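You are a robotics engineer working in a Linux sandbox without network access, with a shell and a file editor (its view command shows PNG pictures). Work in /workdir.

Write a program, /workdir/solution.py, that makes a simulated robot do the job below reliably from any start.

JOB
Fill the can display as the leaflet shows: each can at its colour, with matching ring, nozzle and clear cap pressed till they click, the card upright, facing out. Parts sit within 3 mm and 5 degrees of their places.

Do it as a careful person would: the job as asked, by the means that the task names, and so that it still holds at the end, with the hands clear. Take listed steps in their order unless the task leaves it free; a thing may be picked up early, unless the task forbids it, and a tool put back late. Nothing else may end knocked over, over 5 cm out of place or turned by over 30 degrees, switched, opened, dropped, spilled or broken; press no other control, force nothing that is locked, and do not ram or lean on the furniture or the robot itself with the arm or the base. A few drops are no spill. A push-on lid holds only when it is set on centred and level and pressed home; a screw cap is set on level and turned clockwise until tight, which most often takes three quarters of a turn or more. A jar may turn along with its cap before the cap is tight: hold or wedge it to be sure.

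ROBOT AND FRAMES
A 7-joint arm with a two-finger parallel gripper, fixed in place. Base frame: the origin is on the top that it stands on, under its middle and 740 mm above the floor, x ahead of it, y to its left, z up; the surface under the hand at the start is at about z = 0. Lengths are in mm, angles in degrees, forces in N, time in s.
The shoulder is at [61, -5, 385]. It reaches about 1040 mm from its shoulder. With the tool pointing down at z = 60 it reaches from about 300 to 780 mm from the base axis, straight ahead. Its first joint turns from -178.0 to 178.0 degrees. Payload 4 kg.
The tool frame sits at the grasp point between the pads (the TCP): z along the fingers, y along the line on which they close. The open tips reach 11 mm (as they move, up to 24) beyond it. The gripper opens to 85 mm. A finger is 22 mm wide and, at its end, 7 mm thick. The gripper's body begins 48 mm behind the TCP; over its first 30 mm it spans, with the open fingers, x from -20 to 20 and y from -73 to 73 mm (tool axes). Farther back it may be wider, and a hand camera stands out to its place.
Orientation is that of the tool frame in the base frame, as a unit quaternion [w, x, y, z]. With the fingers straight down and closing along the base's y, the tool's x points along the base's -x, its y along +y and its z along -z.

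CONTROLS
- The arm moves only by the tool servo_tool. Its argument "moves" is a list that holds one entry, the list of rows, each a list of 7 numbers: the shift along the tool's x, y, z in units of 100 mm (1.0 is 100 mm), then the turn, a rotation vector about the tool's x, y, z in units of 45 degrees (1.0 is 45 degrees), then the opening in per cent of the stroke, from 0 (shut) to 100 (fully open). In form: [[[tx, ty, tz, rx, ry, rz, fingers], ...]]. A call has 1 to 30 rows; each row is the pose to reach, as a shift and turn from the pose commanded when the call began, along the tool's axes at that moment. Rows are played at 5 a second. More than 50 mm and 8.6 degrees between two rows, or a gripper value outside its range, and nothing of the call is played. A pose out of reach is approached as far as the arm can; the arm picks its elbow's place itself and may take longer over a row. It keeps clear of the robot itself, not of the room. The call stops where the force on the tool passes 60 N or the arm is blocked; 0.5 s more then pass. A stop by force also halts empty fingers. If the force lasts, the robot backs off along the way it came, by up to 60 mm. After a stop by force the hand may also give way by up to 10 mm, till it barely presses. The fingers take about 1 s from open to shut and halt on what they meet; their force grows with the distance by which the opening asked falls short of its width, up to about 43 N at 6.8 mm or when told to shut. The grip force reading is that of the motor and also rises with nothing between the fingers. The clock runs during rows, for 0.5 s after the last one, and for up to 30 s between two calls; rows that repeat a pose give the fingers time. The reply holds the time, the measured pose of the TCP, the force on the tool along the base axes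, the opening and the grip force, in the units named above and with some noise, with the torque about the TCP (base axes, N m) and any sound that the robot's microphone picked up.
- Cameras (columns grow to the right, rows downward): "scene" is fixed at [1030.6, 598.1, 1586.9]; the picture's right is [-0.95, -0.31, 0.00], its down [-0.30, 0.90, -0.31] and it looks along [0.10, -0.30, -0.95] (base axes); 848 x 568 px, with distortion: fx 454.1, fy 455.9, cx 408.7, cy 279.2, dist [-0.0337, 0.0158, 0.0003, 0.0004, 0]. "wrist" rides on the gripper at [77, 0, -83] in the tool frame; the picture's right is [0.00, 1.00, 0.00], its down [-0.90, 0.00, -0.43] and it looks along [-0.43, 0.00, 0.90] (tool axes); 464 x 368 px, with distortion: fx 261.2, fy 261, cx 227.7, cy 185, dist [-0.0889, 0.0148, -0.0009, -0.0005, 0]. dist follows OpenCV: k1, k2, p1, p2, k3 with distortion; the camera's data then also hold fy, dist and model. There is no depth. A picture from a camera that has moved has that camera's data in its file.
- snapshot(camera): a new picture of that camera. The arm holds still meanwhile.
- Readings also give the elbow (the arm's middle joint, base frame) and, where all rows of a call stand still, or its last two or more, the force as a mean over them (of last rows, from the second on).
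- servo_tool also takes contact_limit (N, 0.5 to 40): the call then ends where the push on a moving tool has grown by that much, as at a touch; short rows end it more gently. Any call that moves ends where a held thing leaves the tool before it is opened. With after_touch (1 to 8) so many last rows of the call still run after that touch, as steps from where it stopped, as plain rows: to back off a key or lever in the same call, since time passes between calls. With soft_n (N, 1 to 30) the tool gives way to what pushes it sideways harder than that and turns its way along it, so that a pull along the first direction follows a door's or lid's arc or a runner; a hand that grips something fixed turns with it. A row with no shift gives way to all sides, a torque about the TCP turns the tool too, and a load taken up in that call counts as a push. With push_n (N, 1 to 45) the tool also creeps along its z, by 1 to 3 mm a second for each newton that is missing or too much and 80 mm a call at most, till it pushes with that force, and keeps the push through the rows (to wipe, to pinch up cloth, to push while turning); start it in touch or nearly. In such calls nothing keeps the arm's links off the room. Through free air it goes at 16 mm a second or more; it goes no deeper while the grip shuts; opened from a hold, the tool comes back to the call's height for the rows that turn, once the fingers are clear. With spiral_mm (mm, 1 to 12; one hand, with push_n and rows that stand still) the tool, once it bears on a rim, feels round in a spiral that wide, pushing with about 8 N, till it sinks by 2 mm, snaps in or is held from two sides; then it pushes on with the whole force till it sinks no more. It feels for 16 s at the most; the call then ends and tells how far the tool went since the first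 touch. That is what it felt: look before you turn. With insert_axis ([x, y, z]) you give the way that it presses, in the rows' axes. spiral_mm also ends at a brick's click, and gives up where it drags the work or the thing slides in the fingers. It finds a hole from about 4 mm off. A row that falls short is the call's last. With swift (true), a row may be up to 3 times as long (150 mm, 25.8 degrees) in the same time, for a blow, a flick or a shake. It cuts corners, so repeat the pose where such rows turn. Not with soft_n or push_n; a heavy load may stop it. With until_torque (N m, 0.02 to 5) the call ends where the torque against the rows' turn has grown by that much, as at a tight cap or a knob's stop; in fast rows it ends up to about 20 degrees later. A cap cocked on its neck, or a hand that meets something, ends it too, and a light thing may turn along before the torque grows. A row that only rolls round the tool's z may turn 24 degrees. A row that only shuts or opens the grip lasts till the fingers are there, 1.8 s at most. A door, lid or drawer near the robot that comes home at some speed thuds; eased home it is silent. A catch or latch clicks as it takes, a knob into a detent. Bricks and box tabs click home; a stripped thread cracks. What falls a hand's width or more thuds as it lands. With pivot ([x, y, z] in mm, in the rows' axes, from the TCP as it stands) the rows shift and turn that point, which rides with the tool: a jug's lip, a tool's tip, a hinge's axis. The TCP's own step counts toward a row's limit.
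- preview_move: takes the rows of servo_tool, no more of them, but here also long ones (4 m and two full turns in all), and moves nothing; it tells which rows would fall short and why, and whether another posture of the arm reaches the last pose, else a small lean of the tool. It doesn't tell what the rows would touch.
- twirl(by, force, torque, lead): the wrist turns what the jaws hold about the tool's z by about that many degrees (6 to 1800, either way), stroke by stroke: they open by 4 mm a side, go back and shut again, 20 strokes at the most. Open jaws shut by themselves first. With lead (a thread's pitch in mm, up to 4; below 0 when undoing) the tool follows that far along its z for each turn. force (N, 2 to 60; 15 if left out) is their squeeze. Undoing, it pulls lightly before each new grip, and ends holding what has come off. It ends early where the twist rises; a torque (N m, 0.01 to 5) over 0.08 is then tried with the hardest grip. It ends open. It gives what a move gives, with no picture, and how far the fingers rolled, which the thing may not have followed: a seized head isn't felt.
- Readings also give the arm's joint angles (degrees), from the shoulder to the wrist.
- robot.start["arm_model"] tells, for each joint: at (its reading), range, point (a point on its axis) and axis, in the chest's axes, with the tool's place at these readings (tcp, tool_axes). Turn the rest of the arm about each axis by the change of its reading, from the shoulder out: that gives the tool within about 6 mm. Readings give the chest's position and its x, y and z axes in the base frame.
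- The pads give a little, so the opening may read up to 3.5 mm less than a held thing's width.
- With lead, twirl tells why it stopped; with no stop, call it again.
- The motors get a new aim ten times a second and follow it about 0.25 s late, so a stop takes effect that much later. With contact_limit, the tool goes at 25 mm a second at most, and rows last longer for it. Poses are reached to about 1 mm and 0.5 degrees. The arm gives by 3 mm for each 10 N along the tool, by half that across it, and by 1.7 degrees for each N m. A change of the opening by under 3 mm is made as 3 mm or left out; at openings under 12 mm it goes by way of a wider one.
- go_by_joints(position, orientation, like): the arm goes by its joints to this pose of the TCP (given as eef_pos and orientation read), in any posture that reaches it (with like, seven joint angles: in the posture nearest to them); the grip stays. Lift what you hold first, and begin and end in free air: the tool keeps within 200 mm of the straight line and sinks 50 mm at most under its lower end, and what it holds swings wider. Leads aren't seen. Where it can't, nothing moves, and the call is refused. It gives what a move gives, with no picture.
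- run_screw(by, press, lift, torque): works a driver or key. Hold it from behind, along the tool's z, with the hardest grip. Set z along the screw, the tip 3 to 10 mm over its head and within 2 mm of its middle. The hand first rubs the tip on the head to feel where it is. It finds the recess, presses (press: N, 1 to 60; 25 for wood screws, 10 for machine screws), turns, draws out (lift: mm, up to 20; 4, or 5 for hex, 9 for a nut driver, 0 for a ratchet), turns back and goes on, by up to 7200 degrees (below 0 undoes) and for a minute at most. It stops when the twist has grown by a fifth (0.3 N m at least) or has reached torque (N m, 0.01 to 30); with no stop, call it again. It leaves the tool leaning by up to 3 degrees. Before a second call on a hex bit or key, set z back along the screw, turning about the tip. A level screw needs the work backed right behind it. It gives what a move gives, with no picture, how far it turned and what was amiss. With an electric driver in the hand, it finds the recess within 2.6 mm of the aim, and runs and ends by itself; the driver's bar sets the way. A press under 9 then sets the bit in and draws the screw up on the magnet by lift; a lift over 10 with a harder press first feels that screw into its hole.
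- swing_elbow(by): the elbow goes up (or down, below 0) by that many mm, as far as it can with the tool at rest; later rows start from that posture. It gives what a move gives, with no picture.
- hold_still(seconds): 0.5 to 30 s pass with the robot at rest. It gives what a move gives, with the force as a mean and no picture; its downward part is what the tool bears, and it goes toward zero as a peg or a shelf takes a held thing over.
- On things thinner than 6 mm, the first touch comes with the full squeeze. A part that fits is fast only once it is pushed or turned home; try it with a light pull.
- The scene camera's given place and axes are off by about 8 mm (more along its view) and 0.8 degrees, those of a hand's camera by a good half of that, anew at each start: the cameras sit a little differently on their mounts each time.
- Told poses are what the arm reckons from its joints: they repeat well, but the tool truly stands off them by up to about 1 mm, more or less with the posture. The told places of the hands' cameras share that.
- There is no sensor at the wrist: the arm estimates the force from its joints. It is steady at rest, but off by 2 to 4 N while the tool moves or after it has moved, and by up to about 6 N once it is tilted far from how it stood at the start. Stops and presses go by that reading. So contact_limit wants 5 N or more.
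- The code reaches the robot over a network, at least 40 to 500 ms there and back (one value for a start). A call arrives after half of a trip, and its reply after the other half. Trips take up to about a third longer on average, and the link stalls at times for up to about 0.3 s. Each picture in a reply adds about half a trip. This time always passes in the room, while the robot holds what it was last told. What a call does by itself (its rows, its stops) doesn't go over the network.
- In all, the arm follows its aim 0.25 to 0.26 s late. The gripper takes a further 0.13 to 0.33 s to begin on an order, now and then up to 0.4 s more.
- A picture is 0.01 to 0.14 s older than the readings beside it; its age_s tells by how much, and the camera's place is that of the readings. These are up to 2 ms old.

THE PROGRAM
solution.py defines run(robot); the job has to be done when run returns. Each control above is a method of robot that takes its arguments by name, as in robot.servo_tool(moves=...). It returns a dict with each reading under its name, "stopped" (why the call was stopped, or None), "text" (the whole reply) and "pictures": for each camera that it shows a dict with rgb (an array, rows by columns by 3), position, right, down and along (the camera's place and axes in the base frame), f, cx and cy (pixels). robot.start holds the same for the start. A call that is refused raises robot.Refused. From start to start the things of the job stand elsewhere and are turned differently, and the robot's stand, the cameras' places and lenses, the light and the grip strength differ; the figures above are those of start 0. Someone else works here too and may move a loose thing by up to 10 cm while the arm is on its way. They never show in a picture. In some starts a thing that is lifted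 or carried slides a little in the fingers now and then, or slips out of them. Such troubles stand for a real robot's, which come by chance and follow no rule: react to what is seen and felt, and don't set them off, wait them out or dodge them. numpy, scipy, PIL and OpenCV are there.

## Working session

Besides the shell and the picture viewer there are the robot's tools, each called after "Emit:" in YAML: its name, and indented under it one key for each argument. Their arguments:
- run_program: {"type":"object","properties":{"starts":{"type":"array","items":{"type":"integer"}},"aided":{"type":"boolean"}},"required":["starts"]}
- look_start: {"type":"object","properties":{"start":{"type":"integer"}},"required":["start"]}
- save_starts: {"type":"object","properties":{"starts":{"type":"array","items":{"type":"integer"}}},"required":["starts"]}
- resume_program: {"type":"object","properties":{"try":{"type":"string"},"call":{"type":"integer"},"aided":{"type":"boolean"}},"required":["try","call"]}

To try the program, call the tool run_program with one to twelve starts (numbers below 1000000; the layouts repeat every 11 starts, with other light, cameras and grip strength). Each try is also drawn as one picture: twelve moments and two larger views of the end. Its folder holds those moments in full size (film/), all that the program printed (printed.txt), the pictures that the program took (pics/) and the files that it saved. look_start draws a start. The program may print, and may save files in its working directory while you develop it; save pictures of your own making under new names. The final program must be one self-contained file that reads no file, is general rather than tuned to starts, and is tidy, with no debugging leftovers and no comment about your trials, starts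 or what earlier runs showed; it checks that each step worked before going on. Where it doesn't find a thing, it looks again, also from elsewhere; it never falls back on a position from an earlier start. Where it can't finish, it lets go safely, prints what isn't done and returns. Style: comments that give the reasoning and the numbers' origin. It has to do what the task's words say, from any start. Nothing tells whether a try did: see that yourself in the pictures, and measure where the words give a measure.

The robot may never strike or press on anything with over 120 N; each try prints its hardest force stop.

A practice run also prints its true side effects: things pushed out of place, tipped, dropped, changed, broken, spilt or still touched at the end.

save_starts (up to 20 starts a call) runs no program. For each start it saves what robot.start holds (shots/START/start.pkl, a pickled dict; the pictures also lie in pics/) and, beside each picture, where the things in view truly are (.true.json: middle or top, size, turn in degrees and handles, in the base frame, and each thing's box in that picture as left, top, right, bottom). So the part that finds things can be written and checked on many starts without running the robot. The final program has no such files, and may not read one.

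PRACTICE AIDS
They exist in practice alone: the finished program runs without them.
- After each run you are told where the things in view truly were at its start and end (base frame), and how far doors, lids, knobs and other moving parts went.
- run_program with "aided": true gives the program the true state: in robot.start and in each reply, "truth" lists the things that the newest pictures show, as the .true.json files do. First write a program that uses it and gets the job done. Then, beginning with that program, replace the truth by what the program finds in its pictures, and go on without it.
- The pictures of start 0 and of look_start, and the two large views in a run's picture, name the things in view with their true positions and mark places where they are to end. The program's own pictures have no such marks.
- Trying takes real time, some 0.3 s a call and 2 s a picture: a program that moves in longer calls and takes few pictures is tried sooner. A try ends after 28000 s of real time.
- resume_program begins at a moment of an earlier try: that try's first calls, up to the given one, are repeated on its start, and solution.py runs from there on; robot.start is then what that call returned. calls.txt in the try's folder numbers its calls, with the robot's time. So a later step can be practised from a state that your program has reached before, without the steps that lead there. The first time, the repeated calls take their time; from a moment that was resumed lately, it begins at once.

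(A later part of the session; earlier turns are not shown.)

```bash
cd /workdir/my; head -c 29000 src/e_scene.py
```

```text
# ------------------------------------------------------------------------------ what is where

BOARD_HEIGHT = 8
SLIDE = np.array([1, 1, 0, 0, 0, .3])       # how a thing may be off that stands flat: x, y and yaw


def turned_over(T, part):
    return T @ pose(2 * part.pivot * Z, about(Y, 180))


class Scene:
    """The things of the job and their surroundings. A thing whose T is None is lost, or in the hand."""

    def __init__(self):
        self.camera = Camera()
        self.table, self.boards = None, []
        self.leaflet, self.holder, self.card = Leaflet('leaflet'), Holder('holder'), Card('card')
        self.parts = [Can('can', c) for c in COLOURS] + [Ring('ring', c) for c in COLOURS]
        self.parts += [Nozzle('nozzle') for _ in COLOURS] + [Cap('cap') for _ in COLOURS] + [self.card]

    def known(self, but=()):
        return [t for t in (self.leaflet, self.holder, *self.parts) if t.T is not None and t not in but]

    def opaque(self, but=()):
        return [t for t in self.known(but) if not isinstance(t, Cap)]

    def stack(self, pocket):
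        return [p for p in self.parts if p.seated and p.pocket == pocket]

    def display(self):
        return [self.holder] + [p for p in self.parts if p.seated]

    def home(self, part):
        """Where a part belongs: in the holder, or on its can as that really stands in its pocket."""
        T = self.holder.T @ part.seat
        for can in self.stack(part.pocket)[:1]:
            T[:2, 3] = can.T[:2, 3]
        return T

    def inside_table(self, places):
        return (self.table.size[:2] / 2 - abs((places - self.table.centre) @ self.table.T[:3, :2])).min(-1)

    def inside_room(self, places):
        """How far places are from the furniture. A poster stand overhangs the table's left end by up to
        30 mm and a wire rack stands 130 mm off its right end; in front is an aisle, behind it a narrow one."""
        axes = self.table.T[:3, :2] * np.sign(self.table.T[[1, 0], [0, 1]])
        left, ahead = np.moveaxis((places - self.table.centre) @ axes, -1, 0)
        length, width = self.table.size[:2] / 2
        return np.min([length - 30 - left, length + 90 + left, width + 400 - ahead, width + 200 + ahead], 0)

    def floor(self, places):
        """The height of the table or board under places."""
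        height = np.zeros(places.shape[:-1])
        for board in self.boards:
            height[board.distance(places * [1, 1, 0] + 4 * Z) < 0] = BOARD_HEIGHT
        return height

    # -- laying outlines over pictures

    def masks(self, thing, views):
        """For each view, the pixels in which nothing hides the thing. All views look down, so only
        what reaches higher than the thing can do that, and only from near the line of sight."""
        higher, masks = [t for t in self.opaque([thing]) if t.top > thing.top + 2], []
        for view in views:
            sight = np.linspace(thing.centre, view.T[:3, 3], 30)
            cover = [t for t in higher if t.distance(sight).min() < norm(thing.size) / 2 + 25]
            cover += [held for held in view.held if held is not thing]
            masks.append(view.unhidden(cover, not view.between_pads(thing)))
        return masks

    def scorer(self, things, views):
        """A function that scores poses of the first thing, the others riding with it, at a blur in mm."""
        looks = [(view, thing, mask, inv(things[0].T) @ thing.T)
                 for thing in things for view, mask in zip(views, self.masks(thing, views))
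                 if sample(mask, view.pixels(apply(thing.T, thing.skin() * 1.2))).any()]

        def score(poses, mm):
            return sum((view.match(thing.outline, inv(view.T) @ poses @ relative, view.blur_for(thing, mm), mask, mm < 2)
                        for view, thing, mask, relative in looks), np.zeros(len(poses)))
        return score

    def fit(self, things, views, spread, axes=np.eye(3), doubt=None):
        """Move things, as one body, to where the views show them, and return the score. Spread tells how
        far they may be off along and about the axes; doubt, where given, what is likely."""
        start, middle, score = things[0].T, things[0].centre, self.scorer(things, views)
        spread = np.array(spread, float) + 1e-6
        doubt = 2 * spread if doubt is None else np.array(doubt, float) + 1e-6

        def poses(x):
            return pose(middle + x[..., :3] @ axes.T, spin(x[..., 3:] @ axes.T)) @ shifted(start, -middle)

        def cost(x):
            # One standard deviation costs as much as a quarter of a pixel's miss on a small part.
            return (3 * np.log1p((x / doubt) ** 2) + 300 * np.maximum(abs(x) / spread - 5, 0)).sum(1)

        x, reach = np.zeros(6), spread[:3].max()
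        for share in (1, .4, .15, .05):
            x = climb(lambda x: score(poses(x), reach * share) - cost(x),
                      spread * share, x, 5, 24 * (spread > 1e-3).sum())
            if reach * share < .5:
                break
        move = poses(x) @ inv(start)
        for thing in things:
            thing.T = move @ thing.T
        return score(things[0].T[None], 1.5)[0]

    def presence(self, thing, views):
        """The share of a thing's visible outline that has an edge of the right kind, and how much of
        the outline is visible, in whole outlines."""
        found = visible = shares = 0
        paint = []
        for view, mask in zip(views, self.masks(thing, views)):
            pieces = view.trace(thing.marks, (inv(view.T) @ thing.T)[None], BLURS[1], mask)
            strength, length, shows = (np.hstack(p) for p in zip(*pieces))
            found += (np.clip(strength / .1, -1, 1) * length * shows).sum()
            visible += (length * shows).sum()
            shares += (length * shows).sum() / length.sum()
            if thing.colour:
                points = apply(thing.T, thing.paint(apply(inv(thing.T), view.T[None, :3, 3]))[0])
                if len(points):
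                    paint += list(likeness(thing.colour, *view.tints(points))[sample(mask, view.pixels(points)) > 0])
        # Print and glare take up much of a label, but a ring can't pass for a can.
        painted = min(np.mean(paint) / .4, 1) if paint else 1
        return painted * found / max(visible, 1), shares

    def gone(self, thing, views):
        """Whether the last of the views that has a clear sight of a thing's place shows it empty."""
        for view in views[::-1]:
            present, visible = self.presence(thing, [view])
            if visible > .6 and thing.shows_from(view.T[:3, 3]):
                return present < thing.evident * .6
        return False

    def best_start(self, thing, views, starts, mm, count=1):
        thing.T = starts[len(starts) // 2]
        masks = [view.unhidden(self.opaque([thing])) for view in views]
        scores = sum(view.match(thing.outline, inv(view.T) @ starts, view.blur_for(thing, mm), mask)
                     for view, mask in zip(views, masks))
        return starts[np.argsort(-scores)[:count]]

    def choose(self, thing, views, starts, spread):
        """Fit the thing from each start and keep the best."""
        results = []
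        for thing.T in starts:
            score = self.fit([thing], views, spread)
            # In doubt, standing is the likelier. A nozzle's outline is much the same any way up.
            doubt = .03 * (thing.T[2, 2] < .7)
            if isinstance(thing, Nozzle):
                doubt += np.mean([view.shading_miss(*thing.shading()) for view in views])
            results.append((score - abs(score) * doubt, thing.T))
        score, thing.T = max(results, key=lambda result: result[0])
        return score

    # -- the surroundings

    def bare_table(self, views):
        """The places, as x and y, that show the table's green. Its exact tint is learnt on the way."""
        points = chart_points(0, step=6)
        for _ in range(2):
            green = cv2.blur(chart(views, 'table', points), (3, 3))
            _, labels, stats, _ = cv2.connectedComponentsWithStats(np.uint8(green > .25))
            large = np.isin(labels, 1 + np.flatnonzero(stats[1:, cv2.CC_STAT_AREA] > 400))
            if not large.any():
                raise Trouble('the table is not in view')
            tints = np.hstack([view.tints(points[large]) for view in views])
            self.camera.table_tint += np.median(tints[:2, likeness('table', *tints) > .05], axis=1)
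        return np.float32(points[large][:, :2])

    def find_table(self, views):
        """The smallest rectangle round the green, but for stray patches, with its x along its length."""
        points = self.bare_table(views)
        rough = cv2.minAreaRect(points)[2]
        frames = about(Z, rough + np.arange(-10, 10, .25))[:, :2, :2]
        low, high = np.quantile(points @ frames, [.01, .99], axis=1)
        best = (high - low).prod(1).argmin()
        middle, size = frames[best] @ (low + high)[best] / 2, (high - low)[best] * 1.02 + 6
        yaw = np.degrees(np.arctan2(*frames[best, ::-1, 0])) + 90 * (size[0] < size[1])
        self.table = Thing('table', on_surface([*middle, 0], yaw), (max(size), min(size), 0))

    def find_leaflet(self, views):
        """Its lower edge is somewhere on the border of the bare table or boards, with table under its foot."""
        points = chart_points(0, step=6)
        bare = cv2.GaussianBlur(chart(views, 'table', points) + chart(views, 'wood', points), (0, 0), 2)
        back = -np.stack(np.gradient(bare), -1)
        border = (norm(back, axis=-1) > .06) & (abs(bare - .4) < .2)
        starts = on_surface(points[border], np.degrees(np.arctan2(-back[border, 0], back[border, 1])))
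        starts = starts[self.inside_table(apply(starts, 90 * Y[None])[:, 0]) > 0]
        self.choose(self.leaflet, views, self.best_start(self.leaflet, views, starts, 12, 5), 12 * SLIDE * [1, 1, 1, 1, 1, .6])
        self.fit([self.leaflet], views, 3 * SLIDE)

    def find_holder(self, views):
        """Any two of its coloured patches, at the right distance, give a guess."""
        holder, points, guesses = self.holder, chart_points(30), []
        riders = self.display()[1:]
        hidden_by = self.opaque([holder] + riders)
        patches = {c: summits(chart(views, c, points, hidden_by), points, 7, .1, 8) for c in COLOURS}
        for first, second in itertools.combinations(COLOURS, 2):
            for a, b in itertools.product(patches[first], patches[second]):
                if abs(norm(b - a) - (POCKET_X[second] - POCKET_X[first])) < 25:
                    guess = on_surface((a + b) / 2, np.degrees(np.arctan2(*(b - a)[1::-1])))
                    guesses.append(guess @ pose([-(POCKET_X[first] + POCKET_X[second]) / 2, 21, -30]))
        old = holder.T
        if guesses:
            self.choose(holder, views, self.best_start(holder, views, np.array(guesses), 6, 3), 6 * SLIDE)
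        if not guesses or self.presence(holder, views)[0] < holder.evident:
            holder.T = old
            return False
        for part in riders:
            part.T = holder.T @ inv(old) @ part.T
        return True

    def calibrate(self, views):
        """Find the camera's true seat on the hand, as that with which all views agree on the holder."""
        holder, x = self.holder, np.zeros(9)
        start, masks = holder.T, self.masks(holder, views)
        doubt = np.array([4, 4, 4, .5, .5, .5])             # the stated error of the camera's mount

        def poses(x):
            return pose(x[..., :3], spin(x[..., 3:6])), start @ on_surface(x[..., 6:] * [1, 1, 0], x[..., 8])

        def score(x):
            offset, T = poses(x)
            return sum(view.match(holder.outline, inv(view.told @ offset) @ T, blur, mask, blur < 2)
                       for view, mask in zip(views, masks)) - 6 * ((x[:, :6] / doubt) ** 2).sum(1)

        for blur, share in zip(BLURS[[3, 2, 1, 0, 0]], (1, .6, .3, .12, .05)):
            x = climb(score, share * np.r_[doubt, 3, 3, 1], x, 10, 200)
        self.camera.offset, holder.T = poses(x)

    def find_boards(self, views):
        points = chart_points(BOARD_HEIGHT)
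        wood = (chart(views, 'wood', points, self.opaque()) > .3) & (self.inside_table(points) > -10)
        wood = cv2.morphologyEx(np.uint8(wood), cv2.MORPH_OPEN, np.ones((3, 3)))
        count, labels, stats, _ = cv2.connectedComponentsWithStats(wood)
        self.boards = []
        for label in 1 + np.flatnonzero(stats[1:, cv2.CC_STAT_AREA] > 1000):
            middle, size, yaw = cv2.minAreaRect(np.float32(points[labels == label][:, :2]))
            self.boards.append(Thing('board', on_surface([*middle, 0], yaw), (*np.add(size, 3), BOARD_HEIGHT)))

    # -- the loose parts

    def rests(self, part, place):
        """Poses in which a part may rest at a place: standing, and for the tall ones lying."""
        foot = place * [1, 1, 0] + self.floor(place[None])[0] * Z
        if part is self.card:
            return on_surface(foot, np.arange(0, 180, 10))
        lying = pose(foot + part.width / 2 * Z, about(Z, np.arange(0, 360, 30)) @ about(Y, 90))
        lying = lying @ pose(-part.pivot * Z)
        return np.vstack([pose(foot)[None], lying[:0 if isinstance(part, Ring) else None]])

    def locate(self, part, views, place, within, guess=None):
        """Fit a part in whatever way it rests near a place, and return the score."""
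        rests = self.rests(part, place)
        shifts = np.stack(grid(*[np.linspace(-within, within, 7)] * 2, [0]), -1)
        kinds = [rests] if part is self.card else [rests[:1], rests[1:]]
        starts = [self.best_start(part, views, shifted(kind[:, None], shifts).reshape(-1, 4, 4), within / 4)[0]
                  for kind in kinds if len(kind)]
        if part.round:
            starts += [turned_over(start, part) for start in starts[guess is None or not isinstance(part, Nozzle):]]
        starts += [] if guess is None else [guess]
        reach = max(within / 4, 2)
        spread = [2 * reach, 2 * reach, 0, 0, 0, 5] if part is self.card else [reach, reach, 2, 6, 6, 6]
        return self.choose(part, views, starts, spread)

    def settle(self, part, views):
        """A part that seems to stand or lie nearly flat does so exactly: fit it again that way."""
        tilt = angle_from_up(part.T[:3, 2])
        flat = 90 * round(tilt / 90)
        if abs(tilt - flat) > (25 if isinstance(part, Nozzle) else 6 if flat != 90 else 3):
            return
        axis = np.cross(Z, part.T[:3, 2] + 1e-9 * X)
        axes = about(axis / norm(axis), flat - tilt) @ part.T[:3, :3]
        lift = (part.width if flat == 90 else part.height) / 2
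        floors = np.array([0, BOARD_HEIGHT])
        misses = abs(part.centre[2] - lift - floors)
        best = (misses + 3 * (floors != self.floor(part.centre[None]))).argmin()
        if misses[best] < 5:
            part.T = pose([*part.centre[:2], floors[best] + lift], axes) @ pose(-part.height / 2 * Z)
            self.fit([part], views, [1.5, 1.5, 0, 0, 0, 2 * (flat == 90 or not part.round)])

    def face_card(self, views):
        """Turn the card's frame so that -y is its purple side, which has far less green than the white one."""
        points, votes = apply(self.card.T, np.stack(grid(np.linspace(-40, 40, 9), [0], [25, 35, 45]), -1)), 0
        for view, mask in zip(views, self.masks(self.card, views)):
            red, blue, _ = view.tints(points)
            shows, eye = sample(mask, view.pixels(points)), apply(inv(self.card.T), view.T[None, :3, 3])[0]
            if abs(eye[1]) > .15 * norm(eye):
                votes += (shows * np.clip(red + blue - .3, -.15, .15)).sum() * eye[1] / norm(eye) ** 2
        if votes > 0:
            self.card.T = self.card.T @ pose(axes=about(Z, 180))

    def find(self, part, views):
        """Search the views for a part, and for its lost twins; tell whether it was found."""
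        twins = [p for p in self.parts if p.name == part.name and p.T is None and p is not part]
        kind, z, blur, within = {Can: (part.colour, 35, 12, 24), Ring: (part.colour, 14, 12, 10),
                                 Nozzle: ('white', 18, 4, 6), Cap: ('clear', 28, 12, 12),
                                 Card: ('white', 71, 3, 15)}[type(part)]
        part.T, points, found = None, chart_points(z), []
        hidden_by = self.opaque() + ROBOT
        values = chart(views, kind, points, hidden_by, True) * (self.inside_table(points) > 15)
        if part is self.card:
            values = streaks(values, 37)
        masks = [view.unhidden(hidden_by) for view in views]
        for place in summits(values, points, blur, .08, 5 + 3 * len(twins)):
            showing = [view for view, mask in zip(views, masks) if sample(mask, view.pixels(place[None]))[0]]
            nearest = sorted(showing, key=lambda view: norm(view.T[:3, 3] - place))[:4]
            if len(nearest) > 1:
                score = self.locate(part, nearest, place, within)
                present, visible = self.presence(part, nearest)
                mirage = sum(norm(part.centre - missed) < 25 for missed in part.missed_at) > 1
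                if present > part.evident and visible > 1.1 and self.inside_table(part.centre) > 10 and not mirage:
                    found.append((present ** 2 * score, part.T, nearest))
                self.report_candidate(part, place, score, present, visible)
        part.T, waiting = None, [part] + twins
        for _, T, nearest in sorted(found, key=lambda f: -f[0]):
            centre = apply(T, part.height / 2 * Z[None])
            if waiting and all(t.distance(centre)[0] > part.width / 5 for t in self.known() + ROBOT):
                waiting[0].T = T
                self.settle(waiting.pop(0), nearest)
        if part is self.card and part.T is not None:
            self.face_card(views)
        return part.T is not None

    def find_parts(self, views):
        """Find all parts afresh: the tall ones first, since they hide others and could pass for rings."""
        for part in self.parts:
            part.T = None
        for group in (self.parts[:4] + [self.card], self.parts[4:-1]):
            for part in {part.name: part for part in group}.values():
                self.find(part, views)
            self.find_boards(views)

    def report_candidate(self, *a):
        pass
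```

```bash
cd /workdir/my; cat src/c_armmodel.py src/f_arm.py
```

```text
# ------------------------------------------------------------------------- the arm as a model
# Links and ranges are those of robot.start['arm_model'], set out for the arm standing straight up.

SHOULDER = np.array([60, 0, 384.8])
UPPER_ARM, FOREARM, WRIST_TO_TCP = 420.8, 314.4, 309.5
JOINT_AXES = (Z, Y, -Z, Y, -Z, Y, -Z)
# The first two joints keep the arm in front, since the robot's mast stands behind the shoulder.
JOINT_LOW = np.array([-97, -8, -170, 8, -168, -112, -168])
JOINT_HIGH = np.array([97, 122, 170, 141, 168, 112, 168])
CAMERA = pose([77, 0, -83.7], about(-Y, 25.5) @ about(Z, 90))
# The plate that carries the arm, with the round foot under it, and the arm's first link.
ROBOT = [Thing('stand', pose([30, 45, 0]), (240, 350, 100)), Thing('column', pose([60, 0, 0]), (96, 96, 440))]


def forward(joints):
    """The tool's pose, and the places of the elbow and the wrist."""
    axes, chain = np.eye(3), []
    for i, axis in enumerate(JOINT_AXES):
        axes = axes @ about(axis, joints[..., i])
        chain.append(axes[..., 2])
    elbow = SHOULDER + UPPER_ARM * chain[1]
    wrist = elbow + FOREARM * chain[3]
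    return pose(wrist + WRIST_TO_TCP * chain[5], axes @ about(Z, 180)), elbow, wrist


def postures(T):
    """The two sets of joint angles (the wrist bent either way) that reach a pose with the elbow
    straight up, or NaN. They stand along the last axis but one."""
    x, y, z = np.moveaxis(T[..., :3, 3] - WRIST_TO_TCP * T[..., :3, 2] - SHOULDER, -1, 0)
    cosine = (x * x + y * y + z * z - UPPER_ARM ** 2 - FOREARM ** 2) / (2 * UPPER_ARM * FOREARM)
    bend = np.arccos(np.clip(cosine, -1, 1))
    pitch = np.arctan2(np.hypot(x, y), z) - np.arctan2(np.sin(bend), UPPER_ARM / FOREARM + np.cos(bend))
    swing, pitch, bend = np.degrees([np.arctan2(y, x), pitch, bend])
    rest = about(-Y, pitch + bend) @ about(-Z, swing) @ T[..., :3, :3] @ about(Z, 180)
    twist = -np.degrees(np.arctan2(rest[..., 1, 2], rest[..., 0, 2]))
    roll = -np.degrees(np.arctan2(rest[..., 2, 1], -rest[..., 2, 0]))
    one = np.stack([swing, pitch, 0 * x, bend, twist, angle_from_up(rest[..., 2]), roll], -1)
    both = np.stack([one, one * [1, 1, 1, 1, 1, -1, 1] + [0, 0, 0, 0, 180, 0, 180]], -2)
    both = (both + 180) % 360 - 180
    both[((both < JOINT_LOW) | (both > JOINT_HIGH)).any(-1)] = np.nan
    return both


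def strain(joints):
    """A cost for postures near a joint's end or a singularity, where straight moves and the force
    estimate go wrong. About 1 is worth avoiding; unreachable is infinite."""
    to_end = np.minimum(joints - JOINT_LOW, JOINT_HIGH - joints)
    cost = (np.maximum(1 - to_end / [20, 12, 20, 16, 40, 15, 40], 0) ** 2).sum(-1) * 2
    cost += np.maximum(1 - abs(joints[..., 5]) / 20, 0) + abs(joints[..., [4, 6]]).sum(-1) / 600
    return np.nan_to_num(cost, nan=np.inf, posinf=np.inf)


def easiest(T):
    """The least strained posture for each pose, and its strain."""
    both = postures(T)
    cost = strain(both)
    return np.take_along_axis(both, cost.argmin(-1)[..., None, None], -2)[..., 0, :], cost.min(-1)


def knuckle(opening):
    """The y and z of a finger's inner joint: it rides on a 57.5 mm link from (13.2, -77.5) and lies
    7.5 mm outside the pad. The fingertip is 44.5 mm further along z."""
    y = opening / 2 + 7.5
    return y, (57.5 ** 2 - (y - 13.2) ** 2) ** .5 - 77.5


def fingertip(opening):
    return knuckle(opening)[1] + 44.5


def hand_balls(opening, pads=True):
    """The hand as balls (x, y, z, radius) in the tool frame."""
    y, z = knuckle(opening)
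    swing = np.arctan2(z + 77.5, y - 13.2) - np.radians(55)
    elbow = np.array([30.6, -83.5]) + 31.7 * np.array([np.cos(swing), np.sin(swing)])
    joint = np.array([y + 18, z - 6.5])
    finger = [(x, *p, 8) for p in np.linspace(joint, elbow, 5) for x in (-5.5, 5.5)]
    finger += [(x, *p, 6) for p in np.linspace([y, z], [13.2, -77.5], 3)[:2] for x in (-13.5, 0, 13.5)]
    finger += [(x, y + 8, z + 2, 8) for x in (-5.5, 5.5)]
    if pads:
        finger += [(x, y - 7.5 + r, z + dz, r) for r, dz in ((3.5, 41), (4, 33), (5.5, 24), (6.5, 14))
                   for x in (r - 11, 0, 11 - r)]
    finger = np.array(finger)
    body = [(0, -22, -72, 22), (0, 22, -72, 22), (0, 0, -72, 24), (0, -48, -85, 16), (0, 48, -85, 16),
            (0, 0, -100, 40), (0, 0, -130, 42), (0, 0, -165, 47), (0, 0, -210, 47), (0, 0, -260, 50),
            (-38, 0, -102, 26), (82, 0, -101, 22), (58, 0, -115, 20),        # plug and camera
            (56, -26, -153, 28), (56, 26, -153, 28)]                         # the arm's own camera bar
    return np.vstack([finger, finger * [1, -1, 1, 1], body])


# ------------------------------------------------------------------------------------ moving

STROKE = 85
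TOUCH = 7           # the force estimate is off by up to 4 N in motion, so a touch must be firmer than that
BERTH = 45          # the room that the arm leaves round things on its way


class Dropped(Trouble):
    """The part is no longer between the fingers."""


class Arm:
    """Moves the robot, clear of all that the scene holds. T is the tool's measured pose and aim the
    commanded one; the load is the part in the fingers, and grip its pose in the tool frame."""

    def __init__(self, robot, scene):
        self.robot, self.scene = robot, scene
        self.load = self.grip = None
        self.asked = 100
        self.clicks = 0
        self.unknown_below = 290        # until they are found, things may reach as high as the leaflet
        self.note(robot.start)

    def note(self, reply, aim=None):
        w, *xyz = reply['orientation']
        self.T = pose(reply['eef_pos'], Rotation.from_quat([*xyz, w]).as_matrix())
        self.aim = self.T if aim is None or reply.get('stopped') else aim
        self.joints, self.opening = np.array(reply['joint angles']), reply['opening']
        self.force = np.array(reply.get('mean force', reply['force']))
        self.clicks += any(sound in str(reply.get('heard')) for sound in ('snap', 'click'))
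        # The pads give by up to 3.5 mm.
        if self.load and self.opening < max(self.load.width - 4, self.load.width * .4):
            part, self.load = self.load, None
            part.last_seen = self.T[:3, 3] * [1, 1, 0]
            raise Dropped(f'the {part.name} slipped out of the fingers')
        return reply.get('stopped')

    def look(self):
        view = View(self.scene.camera, self.robot.snapshot(camera='wrist')['pictures']['wrist'], self.opening)
        if self.load:
            held = copy.copy(self.load)
            held.T = view.tool @ self.grip
            view.held = [held]
        return view

    # -- room

    def clearance(self, joints, opening=None, loaded=True, ignore=(), floor=0):
        """The least gap between the arm, in each of these postures, and anything else."""
        balls = hand_balls(self.opening if opening is None else opening)
        if loaded and self.load:
            balls = np.vstack([balls, np.c_[apply(self.grip, self.load.balls()[:, :3]), self.load.balls()[:, 3]]])
        tools, elbows, wrists = forward(joints)
        forearm = np.stack([wrists + (elbows - wrists) * k for k in (0, .25, .5)], 1)
        centres = np.concatenate([apply(tools, balls[:, :3]), forearm], 1)
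        radii = np.r_[balls[:, 3], [52] * 3]
        below = [centres[..., 2] - max(floor, self.unknown_below)] + [b.distance(centres) for b in self.scene.boards]
        gaps = np.min(below, 0) - radii
        # The height of a surface is known far better than the place of a thing.
        gaps = np.minimum(gaps * 8, gaps + 14)
        if self.scene.table is not None:
            gaps = np.minimum(gaps, self.scene.inside_room(centres) - radii)
        low, high = centres.min((0, 1)), centres.max((0, 1))
        for thing in self.scene.known(ignore) + ROBOT:
            if norm(thing.centre - thing.centre.clip(low, high)) < norm(thing.size) + 52 + BERTH:
                gaps = np.minimum(gaps, thing.distance(centres) - radii)
        return gaps.min(1)

    def raised(self, joints):
        """The posture itself and higher ones like it, drawn in where the arm is too short."""
        T = forward(joints)[0]
        inward = (SHOULDER - T[:3, 3]) * [1, 1, 0]
        result = [joints]
        for rise in (50, 120, 200, 300):
            options = postures(shifted(T, rise * Z + np.outer([0, .08, .16, .25, -.2, -.5], inward)))
            for pair in options:
                change = np.nan_to_num(abs(pair - joints).max(1), nan=np.inf)
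                if change.min() < 100:
                    result.append(pair[change.argmin()])
                    break
        return result

    def route(self, goal):
        """The shortest chain of straight joint moves that keeps its berth, less near its two ends."""
        ends = np.array([self.joints, goal])
        end_places, end_gaps = forward(ends)[0][:, :3, 3], self.clearance(ends)
        nodes = self.raised(self.joints), self.raised(goal)
        checked = {}

        def lack(a, b):
            key = a.tobytes(), b.tobytes()
            if key not in checked:
                path = np.linspace(a, b, int(abs(b - a).max() / 2.5) + 2)
                away = norm(forward(path)[0][:, None, :3, 3] - end_places, axis=-1)
                wanted = np.minimum((end_gaps * .8 + away * .2).min(1), BERTH)
                gaps = self.clearance(path)
                checked[key] = np.inf if gaps.min() < min(5, end_gaps.min() - 2) else (wanted - gaps).max()
            return checked[key]

        # With the upper arm upright and the forearm level, the hand is above everything.
        hubs = ends.copy()
        hubs[:, 1:4] = 5, 0, 85
        chains = [[self.joints] + [a] * (i > 0) + list(hubs[via]) + [b] * (j > 0) + [goal]
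                  for (i, a), (j, b) in itertools.product(*map(enumerate, nodes)) for via in ([], [0], [1], [0, 1])]
        chains.sort(key=lambda chain: (abs(np.diff(chain, axis=0)).max(1) + 25).sum())
        best, least = None, np.inf
        for chain in chains:
            worst = max(lack(a, b) for a, b in zip(chain, chain[1:]))
            if worst < least:
                best, least = chain, worst
            if least <= 0:
                break
        if best is None:
            raise Trouble('no clear way for the arm')
        return best

    # -- moves

    def travel(self, goal):
        """Go to a posture, round whatever is in the way."""
        chain = self.route(goal)
        for a, b in zip(chain, chain[1:]):
            # go_by_joints leaves the straight joint move where its arc is too wide, so swings go in pieces.
            for joints in np.linspace(a, b, int((abs(b - a) / [65, 50, 90, 60, 170, 90, 340]).max()) + 2)[1:]:
                T = forward(joints)[0]
                *xyz, w = Rotation.from_matrix(T[:3, :3]).as_quat().tolist()
                try:
                    stopped = self.note(self.robot.go_by_joints(
                        position=T[:3, 3].tolist(), orientation=[w, *xyz], like=joints.tolist()), T)
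                except self.robot.Refused:
                    stopped = self.follow(forward(np.linspace(self.joints, joints, 6)[1:])[0])
                if stopped or norm(self.T[:3, 3] - T[:3, 3]) > 25:
                    raise Trouble(f'the arm did not get through ({stopped})')

    def play(self, poses, **options):
        rows = [[*(inv(self.aim) @ T)[:3, 3] / 100, *turn_between(self.aim, T) / 45, self.asked] for T in poses]
        return self.note(self.robot.servo_tool(moves=[np.array(rows).tolist()], **options), poses[-1])

    def follow(self, corners, step=40, rest=1, **options):
        """Go along straight lines through poses, and rest there for some rows as the motors catch up."""
        poses = []
        for a, b in zip([self.aim, *corners], corners):
            shift, turn = b[:3, 3] - a[:3, 3], turn_between(a, b)
            count = int(max(norm(shift) / step, norm(turn) / 7)) + 1
            poses += [pose(a[:3, 3] + shift * k, a[:3, :3] @ spin(turn * k)) for k in np.arange(1, count + 1) / count]
        while len(poses) + rest > 30:
            stopped = self.play(poses[:20], **options)
            if stopped:
                return stopped
            poses = poses[20:]
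        return self.play(poses + poses[-1:] * rest, **options)

    def reach(self, T):
        """Go straight to a pose. Each new aim is missed by up to 0.5 mm along each axis, at random,
        so only a larger miss is worth correcting."""
        start, rest = self.aim, self.force
        for _ in range(3):
            stopped = self.follow([T], step=25, rest=2)
            if abs(self.T - T)[:3, 3].max() < 1 and norm(turn_between(self.T, T)) < 1:
                return
            self.aim = self.T
            if stopped or norm(self.force - rest) > TOUCH + 2:
                self.follow([start], step=25)
                raise Trouble('the hand met something on its way')
        if norm((self.T - T)[:3, 3]) > 4:
            raise Trouble('the hand fell short of its place')

    def rise(self, by):
        self.follow([shifted(self.aim, by * Z)], step=25)

    def feel(self, T):
        """Move slowly to a pose, and tell whether something was touched on the way."""
        start = self.aim
        touched = bool(self.follow([T], step=4, rest=2, contact_limit=TOUCH))
        if touched:
            # The aim stays on the line, as far along as the tool got.
            way = (T - start)[:3, 3]
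            self.aim = pose(start[:3, 3] + way * (way @ (self.T - start)[:3, 3]) / (way @ way), T[:3, :3])
        return touched

    def press(self, force):
        """Push straight down till a click or that force, then take the load off. Tell if it clicked."""
        clicks = self.clicks
        self.play([self.aim] * 3)
        start, rest = self.aim, self.force[2]
        while self.clicks == clicks and self.force[2] - rest < force and self.aim[2, 3] > start[2, 3] - 30:
            # The arm gives 1 mm for 1.7 N, and partly sideways, which would drag the light holder along.
            sideways = (.7 * (start - self.T)[:2, 3]).clip(-1, 1)
            if self.play([shifted(self.aim, [*sideways, -2.5])] * 3):
                break
        self.play([shifted(start, (self.T - start)[2, 3] * Z)] * 3)
        return self.clicks > clicks

    def fingers(self, opening):
        self.asked = min(100 * opening / STROKE, 100)
        self.play([self.aim] * 2)

    def take(self, part):
        """Shut the fingers on a part where the scene has it."""
        self.fingers(0)
        if not max(part.width - 4, part.width * .4) < self.opening < part.width + 3:
            self.fingers(part.width + 2 * PLAY)
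            raise Trouble(f'the fingers did not close on the {part.name}')
        self.load, self.grip, part.T = part, squared(inv(self.T) @ part.T, part), None

    def release(self, play=6):
        part, self.load = self.load, None
        part.T = self.T @ self.grip
        self.fingers(part.width + 2 * play)


def squared(grip, part):
    """A part's pose in the tool frame, as flat pads leave it: in the middle and square to them."""
    pitch = np.degrees(np.arctan2(grip[0, 2], grip[2, 2]))
    facing = 180 * (not part.round and grip[1, 1] < 0)
    return pose(grip[:3, 3] * [1, 0, 1], about(Y, pitch) @ about(Z, facing))
```

```bash
cd /workdir/my; cat src/g_plan.py; cat src/z_debug.py
```

```text
# ------------------------------------------------------------------------- choosing hand poses

PLAY = 8                                # between each open finger and a part: several times the error of a fit


def crowding(gap):
    """The cost of passing a thing by this gap."""
    return np.where(gap > 2.5, 3 * np.maximum(1 - gap / 20, 0) ** 2, np.inf)


def firmness(part, grip):
    """How much of the part's wall the pads (22 by 37 mm) bear on, as a share of what is needed."""
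    x, _, z = np.moveaxis(apply(grip, np.outer(np.linspace(*part.wall, 60), Z)), -1, 0)
    tip = fingertip(part.width)
    borne = (part.wall[1] - part.wall[0]) * ((abs(x) < 10.5) & (z < tip) & (z > tip - 37)).mean(-1)
    return np.minimum(borne / part.bearing, 1)


def grips(part):
    """The ways to hold a part, as its poses in the tool frame, and what each costs. The hand may
    lean about the line of closing, and the pads may bear nearer their tips or corners."""
    hold, lean, depth, side = grid(part.holds, np.arange(-180, 180, 10), [-1, .5, 2, 4, 6.5, 10, 15], [0, -3, 3, -6, 6])
    axes = downward(0, lean)
    offset = np.stack([side, 0 * side, depth - fingertip(part.width)], -1)
    held = inv(pose(np.outer(hold, Z) + (axes @ offset[..., None])[..., 0], axes))
    firm, body = firmness(part, held), hand_balls(part.width)[-15:]
    fits = (firm > .35) & ((part.distance(body[:, :3], held) - body[:, 3]).min(1) > 5)
    held, cost = held[fits], (3 * (1 - firm) + .03 * abs(side) + .3 * (hold != part.holds[0]))[fits]
    if part.round:
        return held, cost
    return np.vstack([held, held @ pose(axes=about(Z, 180))]), np.tile(cost, 2)


def upright_grip(card, grip):
    """The card held by the middle of its upper edge, facing the same way as in this grip."""
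    tool = pose((card.height + fingertip(card.width) - 10) * Z, downward(180 * (grip[1, 1] < 0)))
    return inv(tool)


class Planner:
    """Chooses where the hand should stand to look at, take or put a thing."""

    def __init__(self, arm):
        self.arm, self.scene = arm, arm.scene
        # Where a part may be brought, each with the cost of the further handling that it leaves.
        self.goals = [(self.seat_poses, 0), (self.standing_poses, 4), (self.lying_poses, 12)]

    def vantage(self, place, distance, earlier=(), subject=()):
        """A posture from which the camera sees a place, from another side than in the earlier views."""
        heading, pitch, scale = grid(HEADINGS, [12, 25, 38, 50], [1, 1.25, 1.6])
        axes = downward(heading, pitch - 18)
        # The place is to show a little above the picture's middle, clear of the fingers.
        sight = axes @ about(-Y, 18) @ Z
        eyes = place - sight * (distance * scale)[:, None]
        joints, cost = easiest(pose(eyes - axes @ CAMERA[:3, 3], axes))
        cost = cost / 2 + 2 * (scale - 1) + abs(pitch - 30) / 40 + abs(joints - self.arm.joints).max(1) / 120
        for view in earlier:
            other = (place - view.T[:3, 3]) / norm(place - view.T[:3, 3])
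            cost += 4 * np.maximum(1 - norm(sight - other, axis=1) / .7, 0)
        rays = place + (eyes - place)[:, None] * np.linspace(.1, 1, 19)[:, None]
        for thing in self.scene.opaque(subject):
            cost += .3 * np.clip(12 - thing.distance(rays).min(1), 0, 15)
        usable = np.flatnonzero(np.isfinite(cost))
        if len(usable):
            cost[usable] += crowding((self.arm.clearance(joints[usable]) - 20) / 2)
        if not np.isfinite(cost).any():
            raise Trouble('no place to look from')
        return joints[np.nanargmin(cost)]

    def rough_costs(self, part, T, tools):
        """What hand poses at a part in pose T cost by their lean and by the arm's posture alone. The
        fingertips' corners must stay above the part's lowest point."""
        lean, sideways = angle_from_up(-tools[..., :3, 2]), abs(tools[..., 2, 1])
        corners = tools[..., 2, 3] + fingertip(part.width) * tools[..., 2, 2] - 10 * abs(tools[..., 2, 0])
        cost = np.full(lean.shape, np.inf)
        usable = (lean < 66) & (sideways < .4) & (corners > apply(T, part.skin())[:, 2].min())
        if usable.any():
            cost[usable] = easiest(tools[usable])[1] + (lean[usable] / 40) ** 2 + 3 * sideways[usable]
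        return cost

    def best_pose(self, part, tools, rough, rise, **surroundings):
        """Of these hand poses at a part, the cheapest that can also be come to from straight above."""
        tools, cost = tools[np.argsort(rough)[:48]], np.sort(rough)[:48]
        column = shifted(tools[:, None], np.outer([0, 12, 30, rise / 2, rise], Z))
        both = postures(column)
        strains = strain(both).max(1)
        joints = both[np.arange(len(both)), :, strains.argmin(1)]
        cost = cost + strains.min(1) / 2 + abs(np.diff(joints, axis=1)).max((1, 2)) / 60
        usable = np.flatnonzero(np.isfinite(cost))
        if not len(usable):
            return np.inf, None, None
        joints = joints[usable]
        gaps = self.arm.clearance(joints.reshape(-1, 7), part.width + 2 * surroundings.pop('play'),
                                  False, **surroundings).reshape(len(usable), -1).min(1)
        shut = self.arm.clearance(joints[:, 0], part.width, False, **surroundings)
        cost = cost[usable] + crowding(np.minimum(gaps, shut))
        best = cost.argmin()
        return cost[best], tools[usable[best]], joints[best, -1]

    def surroundings(self, part, T):
        """What counts as being in the way of the hand at a part in pose T. On a can the fingers come
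        close to what is under the part, and need only stay above the part's underside."""
        under = [p for p in self.scene.parts if p.seated and norm((p.centre - T[:3, 3])[:2]) < 25 and T[2, 3] > 90]
        return dict(ignore=[part] + under, floor=T[2, 3] if under else 0)

    def take_poses(self, part):
        """The part's frame turned every way that makes no difference, beginning with its y level."""
        if not part.round:
            return part.T[None]
        up = part.T[2, :3]
        return part.T @ pose(axes=about(Z, HEADINGS + np.degrees(np.arctan2(up[1], up[0]))))

    def seat_poses(self, part):
        """The poses in which the part is home. The card may lean out a little in its slot, which takes
        the hand away from the caps."""
        turns = about(Z, HEADINGS) if part.round else about(X, [0, 3])
        return self.scene.home(part) @ pose(part.short * Z, turns)

    def spare_places(self, part, radius):
        """A few free, flat spots within easy reach, well apart, and their bearings from the arm."""
        places = chart_points(0, step=20).reshape(-1, 3)
        places[:, 2] = self.scene.floor(places)
        room = np.min([t.distance(places + 15 * Z) for t in self.scene.known([part]) + ROBOT]
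                      + [self.scene.inside_table(places)], 0)
        footprint = cylindrical(radius + 30, np.radians(HEADINGS), 0)
        flat = (self.scene.floor(places[:, None] + footprint) == places[:, 2:]).all(1)
        x, y, _ = (places - SHOULDER).T
        merit = np.minimum(room, 150) - np.maximum(abs(np.hypot(x, y) - 520) - 80, 0)
        merit -= .03 * norm(places - self.scene.holder.centre, axis=1) + 1000 * (~flat | (room < radius + 25) | (x < 130))
        chosen = []
        while len(chosen) < 3 and merit.max() > -500:
            chosen.append(merit.argmax())
            merit[norm(places - places[chosen[-1]], axis=1) < 130] = -np.inf
        if not chosen:
            raise Trouble(f'there is no free spot for the {part.name}')
        return places[chosen, None], np.degrees(np.arctan2(y, x))[chosen, None]

    def standing_poses(self, part):
        """The card stands in the arm's own plane, where the hand rights itself by the wrist's bend alone."""
        places, bearings = self.spare_places(part, part.size[0] / 2)
        return on_surface(places, bearings + (HEADINGS if part.round else [0, 180])).reshape(-1, 4, 4)

    def lying_poses(self, part):
        """The ways to lay a part down from which it is best stood up."""
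        places, bearings = self.spare_places(part, part.height / 2)
        poses = on_surface(places + part.width / 2 * Z, bearings + np.arange(0, 360, 90)).reshape(-1, 4, 4)
        poses, trial, costs = poses @ pose(-part.height / 2 * X, about(Y, 90)), copy.copy(part), []
        for trial.T in poses:
            costs.append(self.take(trial, self.goals[:2])[0])
        poses = poses[np.argsort(costs)[:np.isfinite(costs).sum().clip(1, 3)]]
        return np.vstack([poses, poses @ pose(axes=about(Z, 180))])

    def put(self, part, goal, poses, grip):
        """Cost, hand pose and posture above it for bringing a part in this grip to one of a goal's poses."""
        tools = poses @ inv(grip)
        cost, tool, above = self.best_pose(part, tools, self.rough_costs(part, poses[0], tools), part.entry + HOVER,
                                           play=6, **self.surroundings(part, poses[0]))
        if goal == self.seat_poses and part.snaps:
            cost += 15 * max(.85 - firmness(part, grip), 0)         # a push would twist it out of a scant grip
        if goal != self.seat_poses and not part.round and np.isfinite(cost):
            cost += self.put(part, self.seat_poses, self.seat_poses(part), upright_grip(part, grip))[0]
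        return cost, tool, above

    def bring(self, part, grip, may_insert):
        """Whether a part in this grip is best brought straight home, the hand pose for putting it,
        and the posture above that."""
        best = np.inf, False, None, None
        for goal, extra in self.goals[not may_insert:2 + part.round]:
            if extra < best[0]:
                cost, tool, above = self.put(part, goal, goal(part), grip)
                if cost + extra < best[0]:
                    best = cost + extra, goal == self.seat_poses, tool, above
        if best[2] is not None:
            return best[1:]
        # It sits too badly in the fingers for any of these, so it is just lowered till something touches.
        places, bearings = self.spare_places(part, part.height / 2)
        depth = max(apply(grip, part.skin())[:, 2].max(), fingertip(part.width))
        tools = pose(places + depth * Z, downward(bearings + HEADINGS)).reshape(-1, 4, 4)
        joints, cost = easiest(shifted(tools, HOVER * Z))
        return False, tools[cost.argmin()], joints[cost.argmin()]

    def take(self, part, goals=None):
        """The cost, the hand pose at which to take a part, and the posture above it: chosen together
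        with the pose for putting it, since the grip is the same for both."""
        held, weakness = grips(part)
        tools = self.take_poses(part) @ inv(held)[:, None]
        rough = self.rough_costs(part, part.T, tools)
        for tool in part.shunned:
            rough += 3 * (abs(tools[..., :3, :3] - tool[:3, :3]).max((-1, -2)) < .45)
        usable = np.flatnonzero(np.isfinite(rough.min(1)))
        best = np.inf, None, None
        for goal, extra in goals or self.goals[part.toppled:2 + part.round]:
            if extra >= best[0] or not len(usable):
                break
            poses = goal(part)
            turned = self.rough_costs(part, poses[0], poses @ inv(held[usable])[:, None]).min(1)
            bounds = extra + weakness[usable] + rough[usable].min(1) + turned
            for bound, i in sorted(zip(bounds, usable))[:100]:
                if bound >= best[0]:
                    break
                rise = max(part.top - tools[i, rough[i].argmin(), 2, 3] + 45, 50)
                cost, tool, joints = self.best_pose(part, tools[i], rough[i], rise,
                                                    play=PLAY, **self.surroundings(part, part.T))
                cost += extra + weakness[i]
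                if cost < best[0]:
                    cost += self.put(part, goal, poses, held[i])[0]
                if cost < best[0]:
                    best = cost, tool, joints
        return best
# ===== development only =====
import os, pickle, time, traceback
np.set_printoptions(suppress=True, precision=1, linewidth=200)
cv2.setNumThreads(1)
_MAXT=5
class _D: troubles=0; calls=0; t=0; depth=0; truth=None; states={}; job=None; f=None; pic=0; cands=[]
def log(*a):
    if _D.f is None: _D.f=open('log.txt','a')
    print('%4d %6.1f c%4.0f '%(_D.calls,_D.t,time.process_time())+' '*_D.depth, *a, file=_D.f, flush=True)
class _Robot:
    def __init__(s, r): s._r=r; s.start=r.start; s.Refused=r.Refused
    def __getattr__(s, n):
        def call(**k):
            try: r=getattr(s._r,n)(**k)
            except s.Refused as e:
                _D.calls+=1; log('REFUSED',n,e); raise
            _D.calls+=1; _D.t=r.get('time',_D.t)
            if r.get('truth') is not None and n=='snapshot': _D.truth=r['truth']
            if n=='snapshot': _D.pic=_D.calls; log('pic',_D.calls)
            else:
                log('.',n[:5],len(k['moves'][0]) if 'moves' in k else '', 'T' if 'contact_limit' in k else '',np.array(r['eef_pos']),'F',np.array(r.get('mean force',r['force'])),'op',r['opening'],'g',r['gripper_force'],
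                    'q',np.round(r['joint angles']).astype(int) if n[0]=='g' else '', r['stopped'] or '', r.get('heard') or '')
            return r
        return call
def _name(n):
    for a,b in ((' pocket',''),(' colour',''),('spray ',''),('clear over',''),('can display ',''),('display ','')): n=n.replace(a,b)
    return n
def _true(p,T=None):
    if _D.truth is None: return ''
    T=p.T if T is None else T
    if T is None: return 'lost'
    tr=_D.truth; 
    if isinstance(tr,dict): tr=tr.get('things') or [t for v in tr.values() for t in (v['things'] if isinstance(v,dict) else v)]
    c=[t for t in tr if _name(t['name'])==p.name]
    if not c: return 'nt'
    ce=T[:3,3]+T[:3,2]*p.height/2
    t=min(c,key=lambda t:norm(ce-t['centre']))
    dy='' if p.round else ' dyaw%.1f'%((np.degrees(np.arctan2(T[1,0],T[0,0]))-t['yaw']+180)%360-180)
    return 'ERR %s tilt %.0f/%.0f%s'%(ce-t['centre'],angle_from_up(T[:3,2]),t.get('tilt',0),dy)
def _desc(p,T=None):
    T=p.T if T is None else T
    if T is None: return p.name+' None'
    return '%s %s t%.0f y%.0f %s'%(p.name,T[:3,3]+T[:3,2]*p.height/2,angle_from_up(T[:3,2]),np.degrees(np.arctan2(T[1,0],T[0,0])),_true(p,T))
def _wrap(cls,name,after=None,enter=True):
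    if not hasattr(cls,name): return
    f=getattr(cls,name)
    def g(self,*a,**k):
        if enter: log('>',name,*[x.name if isinstance(x,Thing) else x for x in a if isinstance(x,(Thing,str,int,float))]); _D.depth+=1
        try: r=f(self,*a,**k)
        except Trouble as e:
            if not hasattr(e,'told'):
                e.told=1; log('!! TROUBLE',e); _D.troubles+=1
                if _D.troubles>=_MAXT: raise RuntimeError('too many troubles')
            raise
        finally: _D.depth-=enter
        if after: after(self,r,*a)
        return r
    setattr(cls,name,g)
def _snap(sc):
    return dict(offset=sc.camera.offset,tint=sc.camera.table_tint.copy(),table=sc.table and (sc.table.T,tuple(sc.table.size)),boards=[(b.T,tuple(b.size)) for b in sc.boards],
                things=[{k:copy.deepcopy(v) for k,v in vars(t).items() if k!='original'} for t in (sc.leaflet,sc.holder,*sc.parts)])
def _restore(sc,s):
    sc.camera.offset,sc.camera.table_tint,sc.table=s['offset'],s['tint'],Thing('table',*s['table']); sc.boards=[Thing('board',T,z) for T,z in s['boards']]
    for t,d in zip((sc.leaflet,sc.holder,*sc.parts),s['things']): vars(t).update(d)
def _fit(sc,r,things,views,*a):
    s=_snap(sc)
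    for v in views[-3:]: _D.states[v.n]=dict(s,opening=v.opening,subject=things[0].name,held=[(h.name,h.T) for h in v.held])
def _look(arm,v): v.n=_D.pic; _D.states[v.n]=dict(_snap(arm.scene),opening=v.opening,subject=None,held=[(h.name,h.T) for h in v.held])
def _dump(): pickle.dump(_D.states,open('states.pkl','wb'))
def _lean(T): return 'lean%.0f head%.0f'%(angle_from_up(-T[:3,2]),np.degrees(np.arctan2(T[1,1],T[0,1]))-90)
_wrap(Scene,'fit',_fit,False); _wrap(Arm,'look',_look,False)
_wrap(Scene,'calibrate',lambda s,r,*a:log('offset',s.camera.offset[:3,3],turn_between(np.eye(4),s.camera.offset),_desc(s.holder)),False)
_wrap(Scene,'find',lambda s,r,p,*a:log('find',[_desc(q) for q in s.parts if q.name==p.name and not q.seated]),False)
_wrap(Scene,'locate',None,False)
Scene.report_candidate=lambda s,p,pl,score,pr,vi: pr>.3 and log('   cand',p.name,p.centre.round(),'t%.0f s%.0f p%.2f v%.1f'%(angle_from_up(p.T[:3,2]),score,pr,vi))
Job.report_grip=lambda j,P,sc,v: log('gripfit',' | '.join('%s p%.0f s%s'%((inv(P[0])@T)[[0,2],3],turn_between(P[0],T)[1],s.round()) for T,s in zip(P,sc.T)))
for n in 'survey sweep search search_holder find_again pick deliver set_down regrip_card insert leave press_home withdraw'.split(): _wrap(Job,n)
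_wrap(Job,'inspect',lambda j,r,p:log('=',_desc(p),'pres',[round(float(j.scene.presence(p,[v])[0]),2) for v in r]))
_wrap(Job,'check_place',lambda j,r,p,v:log('place',_desc(p),'pres %.2f %.2f'%j.scene.presence(p,v[-1:])),False)
_wrap(Job,'check_grip',lambda j,r,v:log('grip',j.arm.grip[:3,3],'pitch %.1f'%np.degrees(np.arctan2(j.arm.grip[0,2],j.arm.grip[2,2])),_desc(j.arm.load,v.tool@j.arm.grip)),False)
_wrap(Job,'check_display',lambda j,r,v,pk:log('display',r,_desc(j.scene.holder),'pres %.2f %.2f'%j.scene.presence(j.scene.holder,v[-1:]),[_desc(p) for p in j.scene.stack(pk)[:1]]),False)
_wrap(Planner,'take',lambda s,r,p,*a:a or r[1] is None or log('take c%.1f'%r[0],r[1][:3,3],_lean(r[1]),'q',r[2].round()),False)
_wrap(Planner,'bring',lambda s,r,p,*a:log('bring',r[0],r[1][:3,3],_lean(r[1]),'q',r[2].round()),False)
_wrap(Arm,'take',lambda s,r,p:log('took',s.grip[:3,3],'pitch %.1f'%np.degrees(np.arctan2(s.grip[0,2],s.grip[2,2]))),False)
_wrap(Arm,'press',lambda s,r,*a:log('pressed',r),False)
_fp=Job.fit_part
def _fit_part(j,p):
    if p.seated: return
    pickle.dump(dict(_snap(j.scene),asked=j.arm.asked),open('ck_%d.pkl'%_D.calls,'wb')); _dump()
    log('#### PART',p.name,p.pocket); _fp(j,p)
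Job.fit_part=_fit_part
_run=run
def run(robot):
    r=_Robot(robot); _D.t=robot.start['time']
    if robot.start['time']>1:
        path=open('/workdir/my/resume.txt').read().strip(); _D.calls=int(path.split('_')[-1][:-4])
        def survey(j):
            s=pickle.load(open(path,'rb')); _restore(j.scene,s); j.arm.asked=s['asked']; j.arm.unknown_below=0
        Job.survey=survey
    try: _run(r)
    except Exception:
        log(traceback.format_exc()); print(traceback.format_exc()[-600:])
    finally: _dump(); log('END')
```

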